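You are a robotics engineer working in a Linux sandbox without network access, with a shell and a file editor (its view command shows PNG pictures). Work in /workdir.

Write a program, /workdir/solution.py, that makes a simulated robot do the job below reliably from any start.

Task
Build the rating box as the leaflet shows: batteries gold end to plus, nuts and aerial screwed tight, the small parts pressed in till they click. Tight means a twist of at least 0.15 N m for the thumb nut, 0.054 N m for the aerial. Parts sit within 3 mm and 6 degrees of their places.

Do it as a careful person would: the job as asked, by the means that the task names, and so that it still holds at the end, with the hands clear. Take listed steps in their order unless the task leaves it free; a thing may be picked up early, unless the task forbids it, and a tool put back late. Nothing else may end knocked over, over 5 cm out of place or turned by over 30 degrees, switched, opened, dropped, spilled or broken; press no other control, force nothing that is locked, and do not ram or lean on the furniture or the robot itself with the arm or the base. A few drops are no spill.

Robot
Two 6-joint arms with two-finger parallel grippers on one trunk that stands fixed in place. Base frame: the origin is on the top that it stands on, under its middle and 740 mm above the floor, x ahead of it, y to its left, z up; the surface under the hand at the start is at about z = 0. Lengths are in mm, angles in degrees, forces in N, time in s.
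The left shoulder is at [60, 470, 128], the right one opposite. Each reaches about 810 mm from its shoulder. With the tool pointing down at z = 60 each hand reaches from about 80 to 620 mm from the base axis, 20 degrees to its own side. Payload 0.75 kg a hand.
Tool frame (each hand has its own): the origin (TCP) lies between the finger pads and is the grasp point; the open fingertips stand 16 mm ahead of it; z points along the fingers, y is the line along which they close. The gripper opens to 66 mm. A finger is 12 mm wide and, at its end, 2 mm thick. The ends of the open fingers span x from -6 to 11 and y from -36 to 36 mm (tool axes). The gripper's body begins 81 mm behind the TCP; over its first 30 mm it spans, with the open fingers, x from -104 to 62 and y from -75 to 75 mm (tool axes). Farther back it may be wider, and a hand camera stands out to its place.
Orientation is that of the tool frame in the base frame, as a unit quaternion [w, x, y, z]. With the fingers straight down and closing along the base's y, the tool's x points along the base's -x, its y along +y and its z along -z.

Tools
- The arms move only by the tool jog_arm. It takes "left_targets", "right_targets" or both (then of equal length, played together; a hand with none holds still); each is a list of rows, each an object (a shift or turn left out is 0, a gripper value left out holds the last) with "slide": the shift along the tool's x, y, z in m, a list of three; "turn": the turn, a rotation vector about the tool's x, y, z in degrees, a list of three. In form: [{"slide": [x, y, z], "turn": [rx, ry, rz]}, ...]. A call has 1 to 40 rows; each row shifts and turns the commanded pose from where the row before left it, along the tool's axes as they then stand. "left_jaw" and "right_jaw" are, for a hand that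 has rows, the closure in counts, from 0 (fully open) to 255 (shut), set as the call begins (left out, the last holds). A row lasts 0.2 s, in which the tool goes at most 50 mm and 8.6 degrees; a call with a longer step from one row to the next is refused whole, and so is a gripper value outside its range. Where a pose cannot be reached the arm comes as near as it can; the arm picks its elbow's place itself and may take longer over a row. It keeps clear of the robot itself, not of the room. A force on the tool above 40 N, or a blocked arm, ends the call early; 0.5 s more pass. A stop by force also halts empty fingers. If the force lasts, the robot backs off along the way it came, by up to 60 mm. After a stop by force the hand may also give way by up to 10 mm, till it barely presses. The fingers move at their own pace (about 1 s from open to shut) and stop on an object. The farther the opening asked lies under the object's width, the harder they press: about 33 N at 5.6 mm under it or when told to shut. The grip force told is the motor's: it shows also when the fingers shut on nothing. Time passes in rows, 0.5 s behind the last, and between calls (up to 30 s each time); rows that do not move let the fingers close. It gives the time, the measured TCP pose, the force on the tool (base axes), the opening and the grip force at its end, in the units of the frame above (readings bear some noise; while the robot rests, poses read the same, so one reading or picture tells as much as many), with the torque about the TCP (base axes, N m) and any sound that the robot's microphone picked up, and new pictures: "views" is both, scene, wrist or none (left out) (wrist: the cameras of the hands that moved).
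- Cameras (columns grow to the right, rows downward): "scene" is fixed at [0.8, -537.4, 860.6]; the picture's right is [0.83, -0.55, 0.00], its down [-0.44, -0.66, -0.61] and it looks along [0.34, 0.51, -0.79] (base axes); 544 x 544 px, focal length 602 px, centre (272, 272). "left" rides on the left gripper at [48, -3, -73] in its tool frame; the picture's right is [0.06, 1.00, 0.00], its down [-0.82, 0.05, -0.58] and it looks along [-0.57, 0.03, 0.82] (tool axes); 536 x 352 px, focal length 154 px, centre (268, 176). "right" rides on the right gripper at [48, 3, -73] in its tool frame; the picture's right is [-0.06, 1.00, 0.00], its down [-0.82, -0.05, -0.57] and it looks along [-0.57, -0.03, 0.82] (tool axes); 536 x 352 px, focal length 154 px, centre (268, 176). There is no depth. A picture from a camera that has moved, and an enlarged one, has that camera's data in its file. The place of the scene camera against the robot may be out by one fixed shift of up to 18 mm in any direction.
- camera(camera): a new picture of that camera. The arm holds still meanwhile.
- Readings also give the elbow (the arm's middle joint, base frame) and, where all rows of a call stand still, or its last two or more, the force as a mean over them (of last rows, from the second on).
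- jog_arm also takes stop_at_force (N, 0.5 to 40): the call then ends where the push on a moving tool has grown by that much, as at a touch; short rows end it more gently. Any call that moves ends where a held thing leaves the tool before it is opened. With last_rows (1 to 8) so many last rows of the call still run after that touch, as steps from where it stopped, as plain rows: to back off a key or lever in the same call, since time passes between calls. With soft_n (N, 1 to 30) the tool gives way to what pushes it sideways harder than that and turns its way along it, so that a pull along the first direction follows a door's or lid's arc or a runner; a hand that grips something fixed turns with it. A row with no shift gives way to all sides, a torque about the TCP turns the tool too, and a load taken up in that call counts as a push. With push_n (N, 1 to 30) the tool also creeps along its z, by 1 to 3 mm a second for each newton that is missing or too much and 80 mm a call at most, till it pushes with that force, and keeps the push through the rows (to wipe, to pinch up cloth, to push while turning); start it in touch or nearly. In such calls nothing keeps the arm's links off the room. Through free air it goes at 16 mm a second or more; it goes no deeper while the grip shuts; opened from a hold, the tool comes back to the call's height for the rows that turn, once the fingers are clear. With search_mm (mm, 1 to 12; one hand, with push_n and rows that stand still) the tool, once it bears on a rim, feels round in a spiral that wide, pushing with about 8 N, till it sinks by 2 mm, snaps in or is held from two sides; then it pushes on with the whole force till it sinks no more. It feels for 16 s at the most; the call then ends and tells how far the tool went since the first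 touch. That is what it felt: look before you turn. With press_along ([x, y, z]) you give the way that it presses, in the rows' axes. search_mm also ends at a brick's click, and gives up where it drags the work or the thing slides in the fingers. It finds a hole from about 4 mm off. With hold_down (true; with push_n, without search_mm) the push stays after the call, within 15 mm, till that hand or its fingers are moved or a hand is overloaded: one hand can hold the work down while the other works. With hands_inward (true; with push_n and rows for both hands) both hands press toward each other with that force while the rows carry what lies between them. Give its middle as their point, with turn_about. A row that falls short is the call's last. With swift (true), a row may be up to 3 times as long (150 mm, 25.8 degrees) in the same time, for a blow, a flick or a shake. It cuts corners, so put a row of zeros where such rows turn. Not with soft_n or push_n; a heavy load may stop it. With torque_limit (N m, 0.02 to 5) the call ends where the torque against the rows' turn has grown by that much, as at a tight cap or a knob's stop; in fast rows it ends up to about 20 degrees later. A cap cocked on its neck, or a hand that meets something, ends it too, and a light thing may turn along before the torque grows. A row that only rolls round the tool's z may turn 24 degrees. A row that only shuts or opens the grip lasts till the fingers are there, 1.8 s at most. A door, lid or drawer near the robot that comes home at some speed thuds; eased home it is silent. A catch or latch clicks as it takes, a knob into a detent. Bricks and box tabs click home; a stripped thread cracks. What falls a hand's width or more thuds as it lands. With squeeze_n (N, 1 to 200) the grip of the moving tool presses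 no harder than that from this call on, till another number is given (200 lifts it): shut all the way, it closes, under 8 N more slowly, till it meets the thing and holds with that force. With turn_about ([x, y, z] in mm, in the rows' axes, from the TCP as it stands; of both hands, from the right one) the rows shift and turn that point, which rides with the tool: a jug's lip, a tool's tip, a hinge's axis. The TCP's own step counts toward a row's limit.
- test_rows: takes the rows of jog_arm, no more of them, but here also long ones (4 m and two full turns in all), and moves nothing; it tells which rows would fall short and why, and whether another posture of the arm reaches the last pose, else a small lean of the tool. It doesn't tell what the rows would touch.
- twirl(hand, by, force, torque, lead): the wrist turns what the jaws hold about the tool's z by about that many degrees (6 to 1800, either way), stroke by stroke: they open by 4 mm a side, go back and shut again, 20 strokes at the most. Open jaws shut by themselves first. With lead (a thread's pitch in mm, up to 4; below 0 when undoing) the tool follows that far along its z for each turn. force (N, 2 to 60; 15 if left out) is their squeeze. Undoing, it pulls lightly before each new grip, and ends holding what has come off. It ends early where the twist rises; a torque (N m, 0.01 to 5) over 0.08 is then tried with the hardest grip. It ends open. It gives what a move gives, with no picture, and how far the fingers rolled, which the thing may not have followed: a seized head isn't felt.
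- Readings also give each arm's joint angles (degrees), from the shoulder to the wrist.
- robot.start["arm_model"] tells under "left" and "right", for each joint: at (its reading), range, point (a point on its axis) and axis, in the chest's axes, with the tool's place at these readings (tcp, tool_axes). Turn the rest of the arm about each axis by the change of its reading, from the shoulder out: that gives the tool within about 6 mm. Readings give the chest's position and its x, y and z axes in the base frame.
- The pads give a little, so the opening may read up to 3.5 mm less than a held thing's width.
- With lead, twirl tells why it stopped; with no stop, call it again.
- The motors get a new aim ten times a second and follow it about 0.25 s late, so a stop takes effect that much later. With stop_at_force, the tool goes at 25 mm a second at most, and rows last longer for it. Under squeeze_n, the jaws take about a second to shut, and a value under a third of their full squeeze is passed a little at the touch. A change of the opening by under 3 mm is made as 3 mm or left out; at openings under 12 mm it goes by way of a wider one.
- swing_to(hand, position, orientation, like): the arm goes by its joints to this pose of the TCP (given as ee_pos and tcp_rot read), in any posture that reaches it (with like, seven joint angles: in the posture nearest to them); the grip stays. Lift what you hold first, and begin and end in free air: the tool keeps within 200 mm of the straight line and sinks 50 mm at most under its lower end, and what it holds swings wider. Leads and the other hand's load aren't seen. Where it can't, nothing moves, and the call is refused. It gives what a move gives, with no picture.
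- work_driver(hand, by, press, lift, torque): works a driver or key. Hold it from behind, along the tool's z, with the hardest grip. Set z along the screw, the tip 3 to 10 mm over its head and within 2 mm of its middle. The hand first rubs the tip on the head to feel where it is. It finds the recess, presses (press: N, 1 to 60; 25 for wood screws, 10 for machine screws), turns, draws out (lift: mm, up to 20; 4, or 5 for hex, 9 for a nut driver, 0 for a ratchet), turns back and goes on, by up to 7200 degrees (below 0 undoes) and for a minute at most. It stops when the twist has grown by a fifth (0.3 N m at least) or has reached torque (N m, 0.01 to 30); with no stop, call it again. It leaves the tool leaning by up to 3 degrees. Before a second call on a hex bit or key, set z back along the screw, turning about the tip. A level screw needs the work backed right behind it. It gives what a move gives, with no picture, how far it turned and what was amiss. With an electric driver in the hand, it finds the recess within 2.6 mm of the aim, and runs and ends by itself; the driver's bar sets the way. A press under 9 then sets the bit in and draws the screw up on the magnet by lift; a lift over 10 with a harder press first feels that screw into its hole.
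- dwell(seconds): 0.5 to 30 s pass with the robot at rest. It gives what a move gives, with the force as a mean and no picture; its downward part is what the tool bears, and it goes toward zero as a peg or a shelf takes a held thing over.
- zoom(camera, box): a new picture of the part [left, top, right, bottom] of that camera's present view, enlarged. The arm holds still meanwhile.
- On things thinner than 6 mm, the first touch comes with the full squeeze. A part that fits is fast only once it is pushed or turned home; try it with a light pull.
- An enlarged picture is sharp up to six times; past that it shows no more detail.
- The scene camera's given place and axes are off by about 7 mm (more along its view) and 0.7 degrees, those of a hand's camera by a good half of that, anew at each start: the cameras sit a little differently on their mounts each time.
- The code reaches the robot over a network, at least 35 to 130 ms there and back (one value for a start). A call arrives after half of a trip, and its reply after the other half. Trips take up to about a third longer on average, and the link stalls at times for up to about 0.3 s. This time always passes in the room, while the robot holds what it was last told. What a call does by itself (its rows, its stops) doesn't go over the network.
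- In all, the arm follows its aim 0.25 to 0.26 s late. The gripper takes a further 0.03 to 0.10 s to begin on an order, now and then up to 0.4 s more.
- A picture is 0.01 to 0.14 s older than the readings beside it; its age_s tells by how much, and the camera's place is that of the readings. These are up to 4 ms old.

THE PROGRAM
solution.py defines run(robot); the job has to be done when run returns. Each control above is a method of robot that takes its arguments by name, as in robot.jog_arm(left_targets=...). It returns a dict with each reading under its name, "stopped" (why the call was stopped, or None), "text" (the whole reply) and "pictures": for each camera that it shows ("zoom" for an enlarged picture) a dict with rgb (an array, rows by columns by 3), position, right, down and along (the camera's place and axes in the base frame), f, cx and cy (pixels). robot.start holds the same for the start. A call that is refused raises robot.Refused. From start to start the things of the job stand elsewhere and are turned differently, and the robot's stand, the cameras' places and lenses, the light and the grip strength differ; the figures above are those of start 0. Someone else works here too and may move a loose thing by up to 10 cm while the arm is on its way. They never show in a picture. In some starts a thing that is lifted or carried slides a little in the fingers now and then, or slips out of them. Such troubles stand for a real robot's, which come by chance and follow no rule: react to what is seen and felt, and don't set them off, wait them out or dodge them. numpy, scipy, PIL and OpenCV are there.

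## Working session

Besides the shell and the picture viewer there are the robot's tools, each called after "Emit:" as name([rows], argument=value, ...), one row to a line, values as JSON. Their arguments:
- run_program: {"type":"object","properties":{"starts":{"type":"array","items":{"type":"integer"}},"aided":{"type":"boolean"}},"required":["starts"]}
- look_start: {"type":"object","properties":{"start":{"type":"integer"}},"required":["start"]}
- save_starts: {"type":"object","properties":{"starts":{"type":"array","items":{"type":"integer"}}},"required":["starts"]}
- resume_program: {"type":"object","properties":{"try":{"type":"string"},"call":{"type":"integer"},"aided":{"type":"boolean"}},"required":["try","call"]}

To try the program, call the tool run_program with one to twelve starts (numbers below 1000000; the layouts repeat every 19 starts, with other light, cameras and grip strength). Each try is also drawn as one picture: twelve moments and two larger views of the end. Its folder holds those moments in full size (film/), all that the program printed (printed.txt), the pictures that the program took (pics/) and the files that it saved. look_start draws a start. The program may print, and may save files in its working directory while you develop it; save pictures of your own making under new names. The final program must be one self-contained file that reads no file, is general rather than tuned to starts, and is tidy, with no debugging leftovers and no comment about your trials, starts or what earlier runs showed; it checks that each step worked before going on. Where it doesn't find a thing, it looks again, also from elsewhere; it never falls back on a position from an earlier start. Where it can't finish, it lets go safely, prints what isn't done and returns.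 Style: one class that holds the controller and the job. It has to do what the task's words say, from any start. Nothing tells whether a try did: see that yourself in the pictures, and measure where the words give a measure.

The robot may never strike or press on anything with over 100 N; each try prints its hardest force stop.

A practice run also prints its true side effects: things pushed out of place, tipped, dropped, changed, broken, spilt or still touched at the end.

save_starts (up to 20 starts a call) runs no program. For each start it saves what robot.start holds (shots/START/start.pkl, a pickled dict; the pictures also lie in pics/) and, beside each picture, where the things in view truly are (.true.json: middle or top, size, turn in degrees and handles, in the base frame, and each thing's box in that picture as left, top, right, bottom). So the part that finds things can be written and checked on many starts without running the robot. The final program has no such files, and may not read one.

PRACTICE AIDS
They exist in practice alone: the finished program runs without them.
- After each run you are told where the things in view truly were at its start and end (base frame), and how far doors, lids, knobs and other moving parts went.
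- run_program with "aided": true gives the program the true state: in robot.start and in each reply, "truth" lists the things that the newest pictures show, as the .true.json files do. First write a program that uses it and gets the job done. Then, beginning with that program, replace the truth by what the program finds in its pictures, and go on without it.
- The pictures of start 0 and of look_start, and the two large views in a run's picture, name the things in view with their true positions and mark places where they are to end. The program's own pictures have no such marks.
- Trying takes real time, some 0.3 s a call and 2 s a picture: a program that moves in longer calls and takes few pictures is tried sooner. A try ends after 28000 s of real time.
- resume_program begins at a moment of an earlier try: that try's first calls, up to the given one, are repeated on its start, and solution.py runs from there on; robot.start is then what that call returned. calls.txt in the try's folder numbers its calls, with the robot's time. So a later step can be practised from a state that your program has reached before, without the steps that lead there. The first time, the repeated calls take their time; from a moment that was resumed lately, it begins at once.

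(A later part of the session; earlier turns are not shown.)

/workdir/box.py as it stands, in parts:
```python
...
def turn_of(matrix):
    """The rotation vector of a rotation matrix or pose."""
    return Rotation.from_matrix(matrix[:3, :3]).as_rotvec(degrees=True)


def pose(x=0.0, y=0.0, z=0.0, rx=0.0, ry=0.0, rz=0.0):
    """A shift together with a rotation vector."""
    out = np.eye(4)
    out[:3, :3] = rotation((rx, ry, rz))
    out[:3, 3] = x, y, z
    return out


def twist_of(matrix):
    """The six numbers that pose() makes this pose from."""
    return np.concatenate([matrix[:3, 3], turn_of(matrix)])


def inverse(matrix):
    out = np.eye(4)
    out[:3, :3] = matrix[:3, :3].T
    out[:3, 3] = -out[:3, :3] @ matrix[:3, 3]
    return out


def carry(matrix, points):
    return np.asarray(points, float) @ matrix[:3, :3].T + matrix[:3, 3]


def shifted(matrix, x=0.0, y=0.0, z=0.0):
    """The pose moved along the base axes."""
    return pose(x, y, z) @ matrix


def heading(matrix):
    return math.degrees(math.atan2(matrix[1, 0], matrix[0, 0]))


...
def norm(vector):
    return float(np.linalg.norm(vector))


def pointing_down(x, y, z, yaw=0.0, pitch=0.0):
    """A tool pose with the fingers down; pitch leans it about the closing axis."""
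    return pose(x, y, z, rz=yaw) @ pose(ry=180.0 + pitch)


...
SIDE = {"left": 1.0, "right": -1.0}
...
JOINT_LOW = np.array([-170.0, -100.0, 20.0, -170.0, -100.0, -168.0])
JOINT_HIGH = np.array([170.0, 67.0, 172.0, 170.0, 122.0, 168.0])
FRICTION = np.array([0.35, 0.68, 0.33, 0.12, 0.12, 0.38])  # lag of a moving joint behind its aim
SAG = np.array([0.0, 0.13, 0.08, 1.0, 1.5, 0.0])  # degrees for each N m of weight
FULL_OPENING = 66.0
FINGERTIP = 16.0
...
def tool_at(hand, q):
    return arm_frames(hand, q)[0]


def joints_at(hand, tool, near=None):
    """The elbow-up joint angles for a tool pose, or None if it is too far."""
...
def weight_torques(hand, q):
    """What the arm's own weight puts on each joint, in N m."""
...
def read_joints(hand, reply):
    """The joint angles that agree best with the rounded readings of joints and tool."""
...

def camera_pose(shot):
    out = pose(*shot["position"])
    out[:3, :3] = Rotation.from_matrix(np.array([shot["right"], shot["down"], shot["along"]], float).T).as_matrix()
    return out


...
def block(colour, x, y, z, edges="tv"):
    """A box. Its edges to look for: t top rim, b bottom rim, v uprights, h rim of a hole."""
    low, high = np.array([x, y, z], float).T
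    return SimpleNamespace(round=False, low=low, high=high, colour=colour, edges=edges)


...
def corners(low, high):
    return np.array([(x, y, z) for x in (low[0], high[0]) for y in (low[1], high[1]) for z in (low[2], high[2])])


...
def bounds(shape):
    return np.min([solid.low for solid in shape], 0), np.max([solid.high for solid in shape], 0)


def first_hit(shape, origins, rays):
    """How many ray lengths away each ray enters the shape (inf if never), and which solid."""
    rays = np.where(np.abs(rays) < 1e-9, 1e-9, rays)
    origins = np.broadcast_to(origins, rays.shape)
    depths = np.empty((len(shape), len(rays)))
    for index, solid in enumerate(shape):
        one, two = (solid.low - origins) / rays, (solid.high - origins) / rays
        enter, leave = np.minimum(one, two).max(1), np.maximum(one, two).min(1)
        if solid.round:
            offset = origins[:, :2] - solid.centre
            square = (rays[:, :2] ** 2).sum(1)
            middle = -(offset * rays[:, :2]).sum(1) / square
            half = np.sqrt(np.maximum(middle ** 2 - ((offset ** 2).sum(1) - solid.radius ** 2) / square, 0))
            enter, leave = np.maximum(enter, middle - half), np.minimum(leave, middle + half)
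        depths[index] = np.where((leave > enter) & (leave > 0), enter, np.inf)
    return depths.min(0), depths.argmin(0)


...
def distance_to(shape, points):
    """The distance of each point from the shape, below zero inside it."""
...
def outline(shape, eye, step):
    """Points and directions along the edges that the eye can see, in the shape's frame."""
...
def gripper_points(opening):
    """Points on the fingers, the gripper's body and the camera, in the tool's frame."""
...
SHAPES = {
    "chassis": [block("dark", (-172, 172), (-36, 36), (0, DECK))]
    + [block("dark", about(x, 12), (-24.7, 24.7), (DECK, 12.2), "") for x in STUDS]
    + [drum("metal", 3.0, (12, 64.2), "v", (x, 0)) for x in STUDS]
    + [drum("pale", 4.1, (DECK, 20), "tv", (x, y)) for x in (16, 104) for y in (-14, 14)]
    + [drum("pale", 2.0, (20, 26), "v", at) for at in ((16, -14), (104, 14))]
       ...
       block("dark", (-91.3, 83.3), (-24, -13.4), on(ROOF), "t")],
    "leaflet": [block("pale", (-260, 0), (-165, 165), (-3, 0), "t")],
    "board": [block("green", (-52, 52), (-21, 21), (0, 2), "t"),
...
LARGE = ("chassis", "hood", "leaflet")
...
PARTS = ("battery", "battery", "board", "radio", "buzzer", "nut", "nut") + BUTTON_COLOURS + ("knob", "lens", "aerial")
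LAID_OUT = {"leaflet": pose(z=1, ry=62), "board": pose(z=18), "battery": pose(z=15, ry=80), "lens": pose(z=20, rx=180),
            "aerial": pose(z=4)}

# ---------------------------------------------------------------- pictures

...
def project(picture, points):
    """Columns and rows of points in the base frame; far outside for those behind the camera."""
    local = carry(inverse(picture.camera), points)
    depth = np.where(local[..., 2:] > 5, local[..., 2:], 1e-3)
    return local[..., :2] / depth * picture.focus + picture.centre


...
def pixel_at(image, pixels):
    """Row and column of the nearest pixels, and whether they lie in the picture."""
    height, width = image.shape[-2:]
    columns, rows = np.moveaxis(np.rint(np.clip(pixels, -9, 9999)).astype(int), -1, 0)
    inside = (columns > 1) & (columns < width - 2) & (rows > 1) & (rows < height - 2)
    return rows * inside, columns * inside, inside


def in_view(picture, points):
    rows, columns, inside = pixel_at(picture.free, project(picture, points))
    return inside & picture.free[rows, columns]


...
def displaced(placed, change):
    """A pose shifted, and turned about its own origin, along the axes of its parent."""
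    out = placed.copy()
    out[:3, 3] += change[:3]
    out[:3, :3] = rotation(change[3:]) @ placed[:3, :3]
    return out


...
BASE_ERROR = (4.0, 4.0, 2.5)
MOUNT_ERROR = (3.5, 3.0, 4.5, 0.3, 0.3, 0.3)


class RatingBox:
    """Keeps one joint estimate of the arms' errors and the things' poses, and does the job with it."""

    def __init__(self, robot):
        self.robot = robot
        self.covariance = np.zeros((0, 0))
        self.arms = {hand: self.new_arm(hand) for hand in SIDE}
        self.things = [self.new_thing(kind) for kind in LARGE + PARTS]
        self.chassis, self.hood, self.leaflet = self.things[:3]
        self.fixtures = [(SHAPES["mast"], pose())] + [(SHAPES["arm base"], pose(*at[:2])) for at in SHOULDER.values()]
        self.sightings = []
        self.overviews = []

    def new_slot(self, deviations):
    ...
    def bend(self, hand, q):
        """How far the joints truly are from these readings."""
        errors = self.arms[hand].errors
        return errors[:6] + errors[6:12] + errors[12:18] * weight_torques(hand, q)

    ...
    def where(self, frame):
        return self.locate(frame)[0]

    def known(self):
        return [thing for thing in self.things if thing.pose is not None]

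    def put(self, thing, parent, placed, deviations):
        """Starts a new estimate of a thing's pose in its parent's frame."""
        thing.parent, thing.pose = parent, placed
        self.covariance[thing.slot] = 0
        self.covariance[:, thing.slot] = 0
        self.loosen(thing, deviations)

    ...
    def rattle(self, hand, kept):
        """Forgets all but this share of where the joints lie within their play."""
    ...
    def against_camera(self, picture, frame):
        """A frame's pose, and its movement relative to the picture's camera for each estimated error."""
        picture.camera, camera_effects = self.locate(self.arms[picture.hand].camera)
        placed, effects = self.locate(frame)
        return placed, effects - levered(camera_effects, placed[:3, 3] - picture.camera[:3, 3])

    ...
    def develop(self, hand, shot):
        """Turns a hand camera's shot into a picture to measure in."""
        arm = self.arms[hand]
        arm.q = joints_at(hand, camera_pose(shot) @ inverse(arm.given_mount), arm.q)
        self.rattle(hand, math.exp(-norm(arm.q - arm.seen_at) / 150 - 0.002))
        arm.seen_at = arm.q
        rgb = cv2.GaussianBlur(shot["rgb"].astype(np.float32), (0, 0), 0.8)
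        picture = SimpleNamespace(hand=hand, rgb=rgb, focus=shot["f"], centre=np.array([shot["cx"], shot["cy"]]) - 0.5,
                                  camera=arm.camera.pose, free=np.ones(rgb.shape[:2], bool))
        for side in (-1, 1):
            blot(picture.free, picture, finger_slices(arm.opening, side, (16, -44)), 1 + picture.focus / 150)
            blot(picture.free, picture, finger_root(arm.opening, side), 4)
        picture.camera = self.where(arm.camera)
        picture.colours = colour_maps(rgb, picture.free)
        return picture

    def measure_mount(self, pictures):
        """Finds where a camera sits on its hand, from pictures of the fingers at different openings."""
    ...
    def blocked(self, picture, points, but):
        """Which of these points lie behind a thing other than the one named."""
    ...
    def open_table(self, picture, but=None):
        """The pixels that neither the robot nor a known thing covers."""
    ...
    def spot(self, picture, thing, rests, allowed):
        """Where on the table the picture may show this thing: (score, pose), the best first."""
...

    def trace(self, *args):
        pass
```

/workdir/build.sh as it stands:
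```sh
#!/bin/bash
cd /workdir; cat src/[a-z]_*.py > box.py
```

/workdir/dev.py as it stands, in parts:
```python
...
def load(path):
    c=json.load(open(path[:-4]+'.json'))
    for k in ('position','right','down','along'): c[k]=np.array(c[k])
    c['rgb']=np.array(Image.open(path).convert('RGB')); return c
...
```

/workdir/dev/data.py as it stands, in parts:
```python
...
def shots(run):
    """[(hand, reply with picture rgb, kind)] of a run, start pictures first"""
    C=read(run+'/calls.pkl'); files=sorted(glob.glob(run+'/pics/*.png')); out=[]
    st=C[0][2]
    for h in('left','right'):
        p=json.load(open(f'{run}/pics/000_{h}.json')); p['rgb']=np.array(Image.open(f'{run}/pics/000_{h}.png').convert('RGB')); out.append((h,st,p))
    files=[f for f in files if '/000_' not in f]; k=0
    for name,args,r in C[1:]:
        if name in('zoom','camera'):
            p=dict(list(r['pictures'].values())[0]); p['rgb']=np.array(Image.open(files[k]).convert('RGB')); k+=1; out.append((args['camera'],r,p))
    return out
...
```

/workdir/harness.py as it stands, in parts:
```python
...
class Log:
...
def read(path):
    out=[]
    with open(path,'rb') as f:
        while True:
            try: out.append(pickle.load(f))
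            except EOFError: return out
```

```bash
cd /workdir; python - <<'E'
import re
s=open('src/d_class.py').read()
s=re.sub(r" *self\.trace\(.*\n","",s); s=s.replace("\n    def trace(self, *args):\n        pass\n","")
s=s.replace("""        self.sightings = []
        self.overviews = []
""","""        self.clutter = np.ones(GRID_SIZE, bool)
""")
s=s.replace("""                                  camera=arm.camera.pose, free=np.ones(rgb.shape[:2], bool))""","""                                  q=arm.q, camera=arm.camera.pose, free=np.ones(rgb.shape[:2], bool))""")
open('src/d_class.py','w').write(s)
s=open('src/b_shapes.py').read()
s=s.replace('block("pale", (-260, 0), (-165, 165), (-3, 0), "t")','block("pale", (0, 297), (-210, 210), (-3, 0), "t")').replace('pose(z=1, ry=62)','pose(z=1, ry=-60)')
open('src/b_shapes.py','w').write(s)
s=open('src/a_head.py').read()
s=s.replace('''def camera_pose(shot):''','''def rows_between(hand, start, end, pace):
    """The rows of jog_arm that lead straight from one set of joint angles to another."""
    count = 1
    while True:
        tools = [tool_at(hand, q) for q in np.linspace(start, end, count + 1)]
        steps = np.array([twist_of(inverse(one) @ two) for one, two in zip(tools, tools[1:])])
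        excess = max(np.linalg.norm(steps[:, :3], axis=1).max() / pace, np.linalg.norm(steps[:, 3:], axis=1).max() / 8.3)
        if excess <= 1:
            return [{"slide": (step[:3] / 1000).tolist(), "turn": step[3:].tolist()} for step in steps]
        count = math.ceil(count * excess)


def camera_pose(shot):''')
open('src/a_head.py','w').write(s)
E
cat >> src/c_vision.py <<'E'


# ---------------------------------------------------------------- the room as a map of heights

GRID_ORIGIN, GRID_STEP, GRID_SIZE = np.array([-200.0, -760.0]), 2.0, (560, 760)
GAPS = (0, 2, 4, 8, 14, 24)  # the sideways clearances that are told apart


def cells_of(points):
    """The indices of the map's cells under these points."""
    cells = np.rint((points[..., :2] - GRID_ORIGIN) / GRID_STEP).astype(int)
    return tuple(np.moveaxis(np.clip(cells, 0, np.array(GRID_SIZE) - 1), -1, 0))


def grid_points():
    xs, ys = np.indices(GRID_SIZE) * GRID_STEP + GRID_ORIGIN[:, None, None]
    return np.dstack([xs, ys, np.zeros(GRID_SIZE)])


def widened(layer, radius):
    return cv2.dilate(layer, cv2.getStructuringElement(cv2.MORPH_ELLIPSE, (2 * round(radius / GRID_STEP) + 1,) * 2))


def height_map(bodies):
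    """The height of the topmost of these (shape, pose) over each cell."""
    heights = np.zeros(GRID_SIZE, np.float32)
    points = grid_points() + (0, 0, 1000)
    for shape, placed in bodies:
        window = tuple(slice(index.min(), index.max() + 1) for index in cells_of(carry(placed, corners(*bounds(shape)))))
        origins = carry(inverse(placed), points[window].reshape(-1, 3))
        depth = first_hit(shape, origins, np.tile(-placed[2, :3], (len(origins), 1)))[0]
        heights[window] = np.maximum(heights[window], 1000 - depth.reshape(heights[window].shape))
    return heights


def clearance(room, clouds, margins):
    """The widest of GAPS that each cloud of points keeps from the room; -1 where it runs into it."""
    cells = cells_of(clouds)
    levels = sum(((clouds[..., 2] - margins) > layer[cells]).all(-1).astype(int) for layer in room)
    return np.array((-1,) + GAPS)[levels]
E
cat > src/e_motion.py <<'E'

    # ------------------------------------------------------------ moving

    def take_in(self, reply):
        for hand, arm in self.arms.items():
            arm.q, arm.opening = read_joints(hand, reply), reply[hand + "_opening"]
            arm.force = np.array(reply[hand + "_wrist_force"])
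        return reply

    def joints_for(self, hand, tool, near=None):
        """The readings at which the tool truly has this pose."""
        q = joints_at(hand, shifted(tool, *-self.arms[hand].errors[18:]), near)
        if q is None:
            raise RuntimeError("a pose is out of reach")
        return q - self.bend(hand, q)

    def anchor(self, hand):
        """Reckons from the readings what the arm is being told, when it touches nothing."""
        arm = self.arms[hand]
        arm.aim = arm.q - SAG * weight_torques(hand, arm.q) + FRICTION * arm.lead

    def aims_along(self, hand, path):
        """What to tell the joints so that, despite weight and friction, they pass these readings."""
        arm = self.arms[hand]
        aims = []
        for before, q in zip([arm.q] + path, path):
            arm.lead = np.clip(arm.lead + (q - before) / 0.25, -1, 1)
            aims.append(q - SAG * weight_torques(hand, q) + FRICTION * arm.lead)
        return aims

    def send(self, hand, aims, pace=45.0, rest=1, opening=None, **options):
        """Commands an arm through these aims, at so many mm a row."""
        arm = self.arms[hand]
        rows = []
        for aim in aims:
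            rows += rows_between(hand, arm.aim, aim, pace)
            arm.aim = aim
        rows += [{}] * rest
        if opening is not None:
            options[hand + "_jaw"] = int(np.clip(255 * (1 - opening / FULL_OPENING), 0, 255))
        for first in range(0, len(rows), 40):
            reply = self.take_in(self.robot.jog_arm(**{hand + "_targets": rows[first:first + 40]}, **options))
            if reply["stopped"]:
                break
        return reply

    def glide(self, hand, path, **options):
        """Moves through free air along these readings."""
        reply = self.send(hand, self.aims_along(hand, path), **options)
        self.anchor(hand)
        if reply["stopped"]:
            raise RuntimeError(f"the {hand} arm was stopped: {reply['stopped']}")

    def line_to(self, hand, tool):
        """Readings along a straight way to a pose."""
        start = self.where(hand)
        change = np.concatenate([tool[:3, 3] - start[:3, 3], turn_of(tool[:3, :3] @ start[:3, :3].T)])
        count = 1 + int(norm(change[:3]) / 25 + norm(change[3:]) / 8)
        return [self.joints_for(hand, displaced(start, change * (step + 1) / count), self.arms[hand].q) for step in range(count)]

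    def rise(self, hand, by, **options):
        self.glide(hand, self.line_to(hand, shifted(self.where(hand), z=by)), **options)

    def set_jaws(self, hand, opening, **options):
        return self.send(hand, [], opening=opening, **options)

    def settle(self, hand, tool, within=0.6, **options):
        """Comes down onto a pose from above, again and again till it is there, with no joint left under strain."""
        arm = self.arms[hand]
        for _ in range(4):
            goal, above = (self.joints_for(hand, shifted(tool, z=lift), arm.q) for lift in (0, 10))
            top = self.aims_along(hand, [above])[0]
            arm.lead = np.clip((goal - above) / 0.25, -1, 1)
            idle = FRICTION * (1 - np.abs(arm.lead))
            top += (above - SAG * weight_torques(hand, above) - top) * idle / FRICTION
            shake = [top + swing * idle for swing in (2.2, 2.2, -1.6, -1.6, 1.05, 1.05)]
            reply = self.send(hand, shake + [goal - SAG * weight_torques(hand, goal) + FRICTION * arm.lead], pace=12, **options)
            self.anchor(hand)
            if reply["stopped"]:
                raise RuntimeError(f"the {hand} arm was stopped: {reply['stopped']}")
            if norm((self.where(hand) - tool)[:2, 3]) < within:
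                return

    def room(self, but=()):
        """Height maps of all that stands on the table, widened by each of GAPS."""
        standing = [thing for thing in self.known() if not isinstance(thing.parent, str) and all(thing is not each for each in but)]
        heights = height_map(self.fixtures + [(thing.shape, self.where(thing)) for thing in standing])
        return [widened(heights, gap) for gap in GAPS]

    def body(self, opening, load=None, grip=None):
        """Points on a hand and what it holds, in the tool's frame, and the headroom that each needs."""
        points = gripper_points(opening)
        margins = 0.1 * (FINGERTIP - points[:, 2])
        if load is not None:
            low, high = bounds(load.shape)
            held = np.mgrid[tuple(slice(one, two, (2 + int((two - one) / 12)) * 1j) for one, two in zip(low, high))]
            points = np.vstack([points, carry(grip, held.reshape(3, -1).T)])
        return points, np.concatenate([margins, np.zeros(len(points) - len(margins))])

    def travel(self, hand, tool, **options):
        """Goes to a pose in free air, over whatever stands in between."""
        arm = self.arms[hand]
        goal = self.joints_for(hand, tool)
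        room = self.room()
        points, margins = self.body(arm.opening, arm.load, arm.load and arm.load.pose)

        def gap(one, two, headroom):
            steps = np.linspace(one, two, 3 + int(np.abs(two - one).max() / 1.5))
            clouds = np.array([carry(shifted(tool_at(hand, q + self.bend(hand, q)), *arm.errors[18:]), points) for q in steps])
            return clearance(room, clouds, margins + headroom).min()

        ways = []
        for back, fold in ((0, 0), (4, 0), (8, 0), (14, 3), (20, 8), (28, 20), (36, 36)):
            ends = [np.clip(q + (0, -back, fold, 0, back - fold, 0), JOINT_LOW, JOINT_HIGH) for q in (arm.q, goal)]
            merit = min(gap(*ends, 22), 14 + 5 * min(gap(arm.q, ends[0], 0), gap(ends[1], goal, 0), 2))
            ways.append((merit - 0.05 * back, ends + [goal] if back else [goal]))
            if merit == GAPS[-1]:
                break
        self.glide(hand, max(ways, key=lambda way: way[0])[1], **options)

    def park(self, hand):
        side = SIDE[hand]
        goal = pointing_down(230, side * 430, 250)
        if norm((self.where(hand) - goal)[:3, 3]) > 40:
            self.travel(hand, goal)
E
cat > src/f_survey.py <<'E'

    # ------------------------------------------------------------ looking round

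    def shoot(self, hand, box=None):
        reply = self.robot.zoom(camera=hand, box=box) if box else self.robot.camera(camera=hand)
        return self.develop(hand, next(iter(reply["pictures"].values())))

    def look_at(self, hand, points, margin=8.0):
        """An enlarged picture that holds these points with so many mm round them."""
        arm = self.arms[hand]
        whole = SimpleNamespace(camera=self.where(arm.camera), focus=arm.focus, centre=arm.size / 2)
        pixels = np.clip(project(whole, np.vstack([points + shift for shift in corners((-margin,) * 3, (margin,) * 3)])), 0, arm.size)
        size = arm.size * np.clip((np.ptp(pixels, axis=0) / arm.size).max(), 1 / 6, 1)
        corner = np.clip((pixels.min(0) + pixels.max(0) - size) / 2, 0, arm.size - size)
        return self.shoot(hand, np.rint([*corner, *(corner + size)]).astype(int).tolist())

    def calibrate(self, hand):
        """Measures where the hand's camera sits, over a plain part of the table."""
        arm = self.arms[hand]
        for x, y, yaw in ((200, 400, 0), (300, 420, -60), (280, 280, 50)):
            self.travel(hand, pointing_down(x, SIDE[hand] * y, 260, SIDE[hand] * yaw))
            pictures = []
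            for opening in (10, FULL_OPENING):
                self.set_jaws(hand, opening, rest=3)
                pictures.append((self.shoot(hand, FINGER_BOX), arm.opening))
            arm.camera.pose = arm.given_mount
            if self.measure_mount(pictures):
                return
        raise RuntimeError(f"the {hand} camera does not show the fingers clearly")

    def overview(self, hand, x, y, yaw, pitch):
        """Takes a picture from high up and measures the large things in it."""
        self.travel(hand, pointing_down(x, SIDE[hand] * y, 270, SIDE[hand] * yaw, pitch))
        picture = self.shoot(hand, OVERVIEW_BOX)
        self.take_stock(picture, (self.chassis, self.hood))
        return picture

    def take_stock(self, picture, things):
        for thing in things:
            if thing.pose is None:
                found = self.spot(picture, thing, [LAID_OUT.get(thing.kind, pose())], self.open_table(picture))
                if found and found[0][0] > 0.76:
                    self.put(thing, None, found[0][1], on_table(thing.kind, 30, 5))
            if thing.pose is not None:
                self.track(picture, thing)

    def recall(self, picture):
        """Puts the estimate back to the posture in which an earlier picture was taken."""
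        arm = self.arms[picture.hand]
        arm.q = picture.q
        self.rattle(picture.hand, 0)
        picture.camera = self.where(arm.camera)

    def sort_out(self, pictures, wanted, rests):
        """Gives each wanted thing the place at which the pictures, taken together, show it best."""
        postures = {hand: arm.q for hand, arm in self.arms.items()}
        sightings = []
        for picture in pictures:
            self.recall(picture)
            picture.allowed = self.open_table(picture)
            for kind, thing in {thing.kind: thing for thing in wanted}.items():
                sightings += [(kind, *each, picture) for each in self.spot(picture, thing, rests(kind), picture.allowed)]
        ranked = []
        for kind, score, placed, _ in sightings:
            centre = middle_of(SHAPES[kind], placed)
            scores = []
            for picture in pictures:
                near = [each[1] for each in sightings if each[0] == kind and each[3] is picture
                        and norm(middle_of(SHAPES[kind], each[2]) - centre) < 24]
                rows, columns, inside = pixel_at(picture.allowed, project(picture, centre + corners((-12, -12, 0), (12, 12, 0))))
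                if near or (inside & picture.allowed[rows, columns]).all():
                    scores.append(max(near, default=0.55))
            ranked.append((0.5 * score + 0.5 * np.mean(scores), kind, placed, centre))
        for score, kind, placed, centre in sorted(ranked, key=lambda each: -each[0]):
            thing = next((each for each in wanted if each.kind == kind and each.pose is None), None)
            taken = any(distance_to(other.shape, carry(inverse(self.where(other)), centre[None]))[0] < 16 for other in self.known())
            if thing is not None and score > 0.7 and not taken:
                self.put(thing, None, placed, on_table(kind, 12, 5))
        for picture in pictures:
            self.recall(picture)
            for thing in wanted:
                if thing.pose is not None:
                    self.track(picture, thing, 0.7)
        for hand, q in postures.items():
            self.arms[hand].q = q
            self.rattle(hand, 0)

    def note_clutter(self, pictures):
        """Marks the table wherever no picture shows it plain, apart from the things that are known."""
        points = grid_points()
        plain = np.zeros(GRID_SIZE, bool)
        for picture in pictures:
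            light = np.log(picture.rgb.mean(2) + 10)
            rough = cv2.morphologyEx(light, cv2.MORPH_GRADIENT, np.ones((5, 5))) > 0.14
            rows, columns, inside = pixel_at(light, project(picture, points))
            smooth = inside & (picture.allowed & ~rough & (picture.colours[-1] > 0.3))[rows, columns]
            plain |= widened((~smooth).astype(np.uint8), 8) == 0
        covered = height_map([(thing.shape, self.where(thing)) for thing in self.known()]) > 0
        self.clutter = ~plain & (widened(covered.astype(np.uint8), 30) == 0)

    def survey(self):
        """Finds all the things on the table."""
        pictures = []
        for views in VIEWS:
            for hand in SIDE:
                pictures += [self.overview(hand, *view) for view in views]
                if self.leaflet.pose is None:
                    self.travel(hand, pointing_down(270, SIDE[hand] * 110, 270, 0, 0))
                    self.take_stock(self.shoot(hand), (self.chassis, self.leaflet))
                self.park(hand)
            self.sort_out(pictures, [thing for thing in self.things if thing.pose is None and thing.kind not in LARGE],
                          lambda kind: [LAID_OUT.get(kind, pose())])
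            if len(self.known()) == len(self.things):
                break
        self.note_clutter(pictures)
E
python - <<'E'
s=open('/workdir/src/d_class.py').read()
s=s.replace("""MOUNT_ERROR = (3.5, 3.0, 4.5, 0.3, 0.3, 0.3)
""","""MOUNT_ERROR = (3.5, 3.0, 4.5, 0.3, 0.3, 0.3)
FINGER_BOX = [134, 100, 402, 276]
OVERVIEW_BOX = [148, 0, 388, 158]
VIEWS = (  # x, y to the hand's own side, yaw, pitch; the second round looks behind the tall things
    ((250, 120, 0, 0), (310, 120, 0, -25), (310, 370, 0, -25), (250, 370, 0, 0), (190, 300, 0, 10), (160, 120, 0, 10)),
    ((400, 330, -90, -10), (420, 200, -90, -25), (420, 400, -45, -20), (280, 250, -90, -10), (180, 230, -90, -10), (230, 330, 90, 0)))
""")
open('/workdir/src/d_class.py','w').write(s)
s=open('/workdir/src/b_shapes.py').read()
s=s.replace('''def first_hit(''','''def middle_of(shape, placed):
    return carry(placed, np.mean(bounds(shape), 0))


def first_hit(''')
s+='''

def on_table(kind, shift, turn):
    """How far the pose of a thing on the table may be out, given that for its place and heading."""
    raised = kind in LAID_OUT and kind != "lens"
    lean = 1.0 if kind in ("battery", "leaflet", "aerial") else 0.05
    return shift, shift, 1.0 if raised else 0.2, lean, lean, turn
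'''
open('/workdir/src/b_shapes.py','w').write(s)
E
cat > dev/devbox.py <<'E'
"""dev only: logging subclass, checkpoints"""
import sys; sys.path[:0]=['/workdir']
import pickle, os, time, traceback
from box import *
from harness import Log
from PIL import Image, ImageDraw
def overlay(b,pic,things=None,text=''):
    im=(255*(pic.rgb.clip(0,255)/255)**.75).astype(np.uint8)
    im[cv2.morphologyEx(pic.free.astype(np.uint8),cv2.MORPH_GRADIENT,np.ones((2,2)))>0]=(0,200,255)
    eye=pic.camera[:3,3]
    for t in things or b.known():
        W=b.where(t); L=outline(t.shape,carry(inverse(W),eye),max(.3,3*norm(W[:3,3]-eye)/pic.focus)); P=carry(W,L[:,:3])
        if not len(P) or not in_view(pic,P).any(): continue
        r,c,i=pixel_at(pic.free,project(pic,P[~b.blocked(pic,P,t)])); im[r[i],c[i]]=(255,0,255)
    im=Image.fromarray(im); ImageDraw.Draw(im).text((3,3),text,fill=(255,255,0)); return im
KIND={'rating box chassis':'chassis','circuit board':'board','rating box hood':'hood','radio module':'radio','thumb nut':'nut','volume knob':'knob','lamp lens':'lens'}
kind_of=lambda n:KIND.get(n,n.split()[0])
class Dev(RatingBox):
    npic=0; quiet=False; truth=()
    def __getstate__(s): return {k:v for k,v in s.__dict__.items() if k not in('robot','pic')}
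    def log(s,*a):
        with open('log.txt','a') as f: print(s.robot.n,*a,file=f)
    def save(s,name):
        s.calls=s.robot.n; pickle.dump(s,open(name+'.pkl','wb')); s.log('SAVED',name)
    def take_in(s,reply):
        s.reply=reply; r=super().take_in(reply)
        if reply['stopped'] or reply.get('sound'): s.log('  reply',reply['stopped'],reply.get('sound'))
        return r
    def shoot(s,hand,box=None):
        reply = s.robot.zoom(camera=hand, box=box) if box else s.robot.camera(camera=hand)
        s.truth=reply.get('truth',()); s.npic+=1
        s.pic=s.develop(hand, next(iter(reply["pictures"].values()))); s.pic.n=s.npic; s.pic.notes=''
        s.draw(s.pic); return s.pic
    def draw(s,pic): os.makedirs('ov',exist_ok=True); overlay(s,pic,text=f'{pic.n} {pic.hand} {pic.notes}').save(f'ov/{pic.n:03d}.jpg',quality=88)
    def match(s,*a): s.lastmatch=r=super().match(*a); return r
    def fit(s,*a): r=super().fit(*a); s.lastshare=r and r.share; return r
    def track(s,pic,thing,*a,**k):
        before=s.against_camera(pic,thing)[0]; before=inverse(pic.camera)@before; s.lastshare=None
        r=super().track(pic,thing,*a,**k)
        if r is not None:
            after=s.against_camera(pic,thing)[0]; d=twist_of(inverse(pose(*after[:3,3]))@after@inverse(pic.camera@before)@pose(*after[:3,3]))
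            s.log(f' pic{pic.n} {thing.kind} {r} score {s.lastmatch[1]:.2f} seen {s.lastmatch[2]:.2f} share {s.lastshare or 0:.2f} moved',d.round(1))
            pic.notes+=f' {thing.kind}:{int(r)}'; s.draw(pic)
        return r
    def settle(s,hand,tool,*a,**k):
        n=s.robot.n; r=super().settle(hand,tool,*a,**k); W=s.where(hand)
        s.log(' settle',s.robot.n-n,(W-tool)[:3,3].round(1),turn_of(W@inverse(tool)).round(1)); return r
def resume(robot,path):
    b=pickle.load(open('/workdir/runs/'+path+'.pkl','rb')); b.robot=Log(robot); b.robot.n=b.calls
    for t in b.things: t.shape=SHAPES[t.kind]
    return b
E
cat > solution.py <<'E'
import sys; sys.path[:0]=['/workdir/dev']
from devbox import *
def run(robot):
    b=Dev(Log(robot))
    for h in SIDE: b.calibrate(h); print(h,(b.arms[h].camera.pose-b.arms[h].given_mount)[:3,3])
    b.survey(); b.save('surveyed')
    print('calls',b.calls,'missing',[t.kind for t in b.things if t.pose is None])
    print([(t.kind,*twist_of(t.pose)[:2].round().astype(int).tolist()) for t in b.known()])
    Image.fromarray((b.clutter*100+(b.room()[0]>0)*155).astype(np.uint8)[::-1,::-1]).save('clutter.png')
E
./build.sh; python -c "import box"
```

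```text
(no output)
```

Emit:
run_program(starts=[0,3], aided=true)

```text
start 0: the program ran to its end; ended at 105 s after 70 calls; force stops 0; side effects: none; picture: runs/015_start0/film.png
truly, at the start (base frame, mm): rating box chassis middle [363.0, 20.0, 33.0], turned -83.0 degrees; circuit board middle [309.0, 278.0, 22.0], turned -78.0 degrees; rating box hood middle [491.0, 26.0, 28.0], turned -88.0 degrees; battery middle [385.0, 309.0, 15.0], turned -77.0 degrees; battery middle [434.0, 320.0, 15.0], turned -77.0 degrees; radio module middle [129.0, 310.0, 8.0], turned -27.0 degrees; buzzer middle [198.0, 73.0, 8.0], turned -68.0 degrees; thumb nut middle [132.0, 98.0, 9.0], turned 162.0 degrees; thumb nut middle [186.0, 240.0, 9.0], turned -13.0 degrees; red push button middle [260.0, -108.0, 12.0], turned -95.0 degrees; orange push button middle [515.0, -377.0, 12.0], turned 170.0 degrees; yellow push button middle [415.0, -296.0, 12.0], turned 139.0 degrees; green push button middle [222.0, -285.0, 12.0], turned 146.0 degrees; blue push button middle [436.0, -383.0, 12.0], turned 160.0 degrees; volume knob middle [228.0, -176.0, 9.0], turned -62.0 degrees; lamp lens middle [249.0, 43.0, 10.0], turned -14.0 degrees
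truly, at the end (base frame, mm): rating box chassis middle [363.0, 20.0, 33.0], turned -83.0 degrees; circuit board middle [309.0, 278.0, 22.0], turned -78.0 degrees; rating box hood middle [491.0, 26.0, 28.0], turned -88.0 degrees; battery middle [385.0, 309.0, 15.0], turned -77.0 degrees; battery middle [434.0, 320.0, 15.0], turned -77.0 degrees; radio module middle [129.0, 310.0, 8.0], turned -27.0 degrees; buzzer middle [198.0, 73.0, 8.0], turned -68.0 degrees; thumb nut middle [132.0, 98.0, 9.0], turned 162.0 degrees; thumb nut middle [186.0, 240.0, 9.0], turned -13.0 degrees; red push button middle [260.0, -108.0, 12.0], turned -95.0 degrees; orange push button middle [515.0, -377.0, 12.0], turned 170.0 degrees; yellow push button middle [415.0, -296.0, 12.0], turned 139.0 degrees; green push button middle [222.0, -285.0, 12.0], turned 146.0 degrees; blue push button middle [436.0, -383.0, 12.0], turned 160.0 degrees; volume knob middle [228.0, -176.0, 9.0], turned -62.0 degrees; lamp lens middle [249.0, 43.0, 10.0], turned -14.0 degrees
left [-1.16  0.29  2.27]
right [-0.72  0.19 -4.35]
calls 70 missing ['leaflet']
[('chassis', 370, 23), ('hood', 499, 29), ('battery', 391, 312), ('battery', 439, 324), ('board', 314, 281), ('radio', 134, 312), ('buzzer', 204, 75), ('nut', 192, 242), ('nut', 138, 100), ('red', 267, -105), ('orange', 520, -375), ('yellow', 421, -294), ('green', 230, -283), ('blue', 442, -381), ('knob', 235, -173), ('lens', 255, 46), ('aerial', 146, -103)]

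start 3: the program ran to its end; ended at 109 s after 70 calls; force stops 0; side effects: none; picture: runs/015_start3/film.png
truly, at the start (base frame, mm): rating box chassis middle [315.0, 88.0, 33.0], turned -88.0 degrees; circuit board middle [178.0, 341.0, 22.0], turned -75.0 degrees; rating box hood middle [408.0, -7.0, 28.0], turned -92.0 degrees; battery middle [430.0, 322.0, 15.0], turned -77.0 degrees; battery middle [479.0, 334.0, 15.0], turned -77.0 degrees; radio module middle [266.0, 311.0, 8.0], turned 0.0 degrees; buzzer middle [258.0, -146.0, 8.0], turned -137.0 degrees; thumb nut middle [310.0, -130.0, 9.0], turned 48.0 degrees; thumb nut middle [160.0, 122.0, 9.0], turned 67.0 degrees; red push button middle [140.0, -239.0, 12.0], turned -126.0 degrees; orange push button middle [473.0, -240.0, 12.0], turned 63.0 degrees; yellow push button middle [385.0, -293.0, 12.0], turned 105.0 degrees; green push button middle [220.0, 68.0, 12.0], turned -22.0 degrees; blue push button middle [135.0, -46.0, 12.0], turned 28.0 degrees; volume knob middle [133.0, -169.0, 9.0], turned -47.0 degrees; lamp lens middle [149.0, 61.0, 10.0], turned 150.0 degrees
truly, at the end (base frame, mm): rating box chassis middle [315.0, 88.0, 33.0], turned -88.0 degrees; circuit board middle [178.0, 341.0, 22.0], turned -75.0 degrees; rating box hood middle [408.0, -7.0, 28.0], turned -92.0 degrees; battery middle [430.0, 322.0, 15.0], turned -77.0 degrees; battery middle [479.0, 334.0, 15.0], turned -77.0 degrees; radio module middle [266.0, 311.0, 8.0], turned 0.0 degrees; buzzer middle [258.0, -146.0, 8.0], turned -137.0 degrees; thumb nut middle [310.0, -130.0, 9.0], turned 48.0 degrees; thumb nut middle [160.0, 122.0, 9.0], turned 67.0 degrees; red push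 button middle [140.0, -239.0, 12.0], turned -126.0 degrees; orange push button middle [473.0, -240.0, 12.0], turned 63.0 degrees; yellow push button middle [385.0, -293.0, 12.0], turned 105.0 degrees; green push button middle [220.0, 68.0, 12.0], turned -22.0 degrees; blue push button middle [135.0, -46.0, 12.0], turned 28.0 degrees; volume knob middle [133.0, -169.0, 9.0], turned -47.0 degrees; lamp lens middle [149.0, 61.0, 10.0], turned 150.0 degrees
left [ 3.03 -0.88 -3.22]
right [ 2.65 -0.55 -1.51]
calls 70 missing ['leaflet']
[('chassis', 324, 85), ('hood', 417, -10), ('battery', 445, 320), ('battery', 495, 331), ('board', 187, 339), ('radio', 275, 309), ('buzzer', 267, -149), ('nut', 168, 119), ('nut', 319, -133), ('red', 148, -243), ('orange', 479, -244), ('yellow', 393, -296), ('green', 228, 65), ('blue', 143, -49), ('knob', 141, -172), ('lens', 157, 59), ('aerial', 317, -247)]
```

```bash
cd /workdir; cat > dev/ov.py <<'E'
import sys,glob
from PIL import Image
# usage: ov.py run cols items...   item = number (overlay) | pN (raw picture) | path
run=glob.glob('/workdir/runs/'+sys.argv[1]+'*')[0]; cols=int(sys.argv[2]); ims=[]
raw=sorted(f for f in glob.glob(run+'/pics/*.png') if '/000_' not in f)
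for a in sys.argv[3:]:
    if '-' in a and a.replace('-','').isdigit(): lo,hi=map(int,a.split('-')); ims+=[Image.open(f'{run}/ov/{k:03d}.jpg') for k in range(lo,hi+1) if glob.glob(f'{run}/ov/{k:03d}.jpg')]
    elif a.isdigit(): ims.append(Image.open(f'{run}/ov/{int(a):03d}.jpg'))
    elif a[0]=='p' and a[1:].lstrip('-').isdigit(): ims.append(Image.open(raw[int(a[1:])]))
    else: ims.append(Image.open(run+'/'+a))
w,h=536,352; W=Image.new('RGB',(w*min(cols,len(ims)),h*((len(ims)+cols-1)//cols)))
for k,i in enumerate(ims):
    i=i.convert('RGB'); i.thumbnail((w,h)); W.paste(i,(w*(k%cols),h*(k//cols)))
W.save('/workdir/v/a.png')
E
python dev/ov.py 015_start3 3 11 18 19 20 9 clutter.png; grep -c True runs/015_start3/log.txt; grep False runs/015_start*/log.txt | cut -c10-120
```

```text
76
start3/log.txt:40  pic6 battery False score 0.55 seen 1.00 share 0.00 moved [ 0.  0.  0. -0.  0.  0.]
start3/log.txt:46  pic21 chassis False score 0.83 seen 0.48 share 0.39 moved [ 7.8 -0.4  0.7 -0.1 -0.8  0.2]
```

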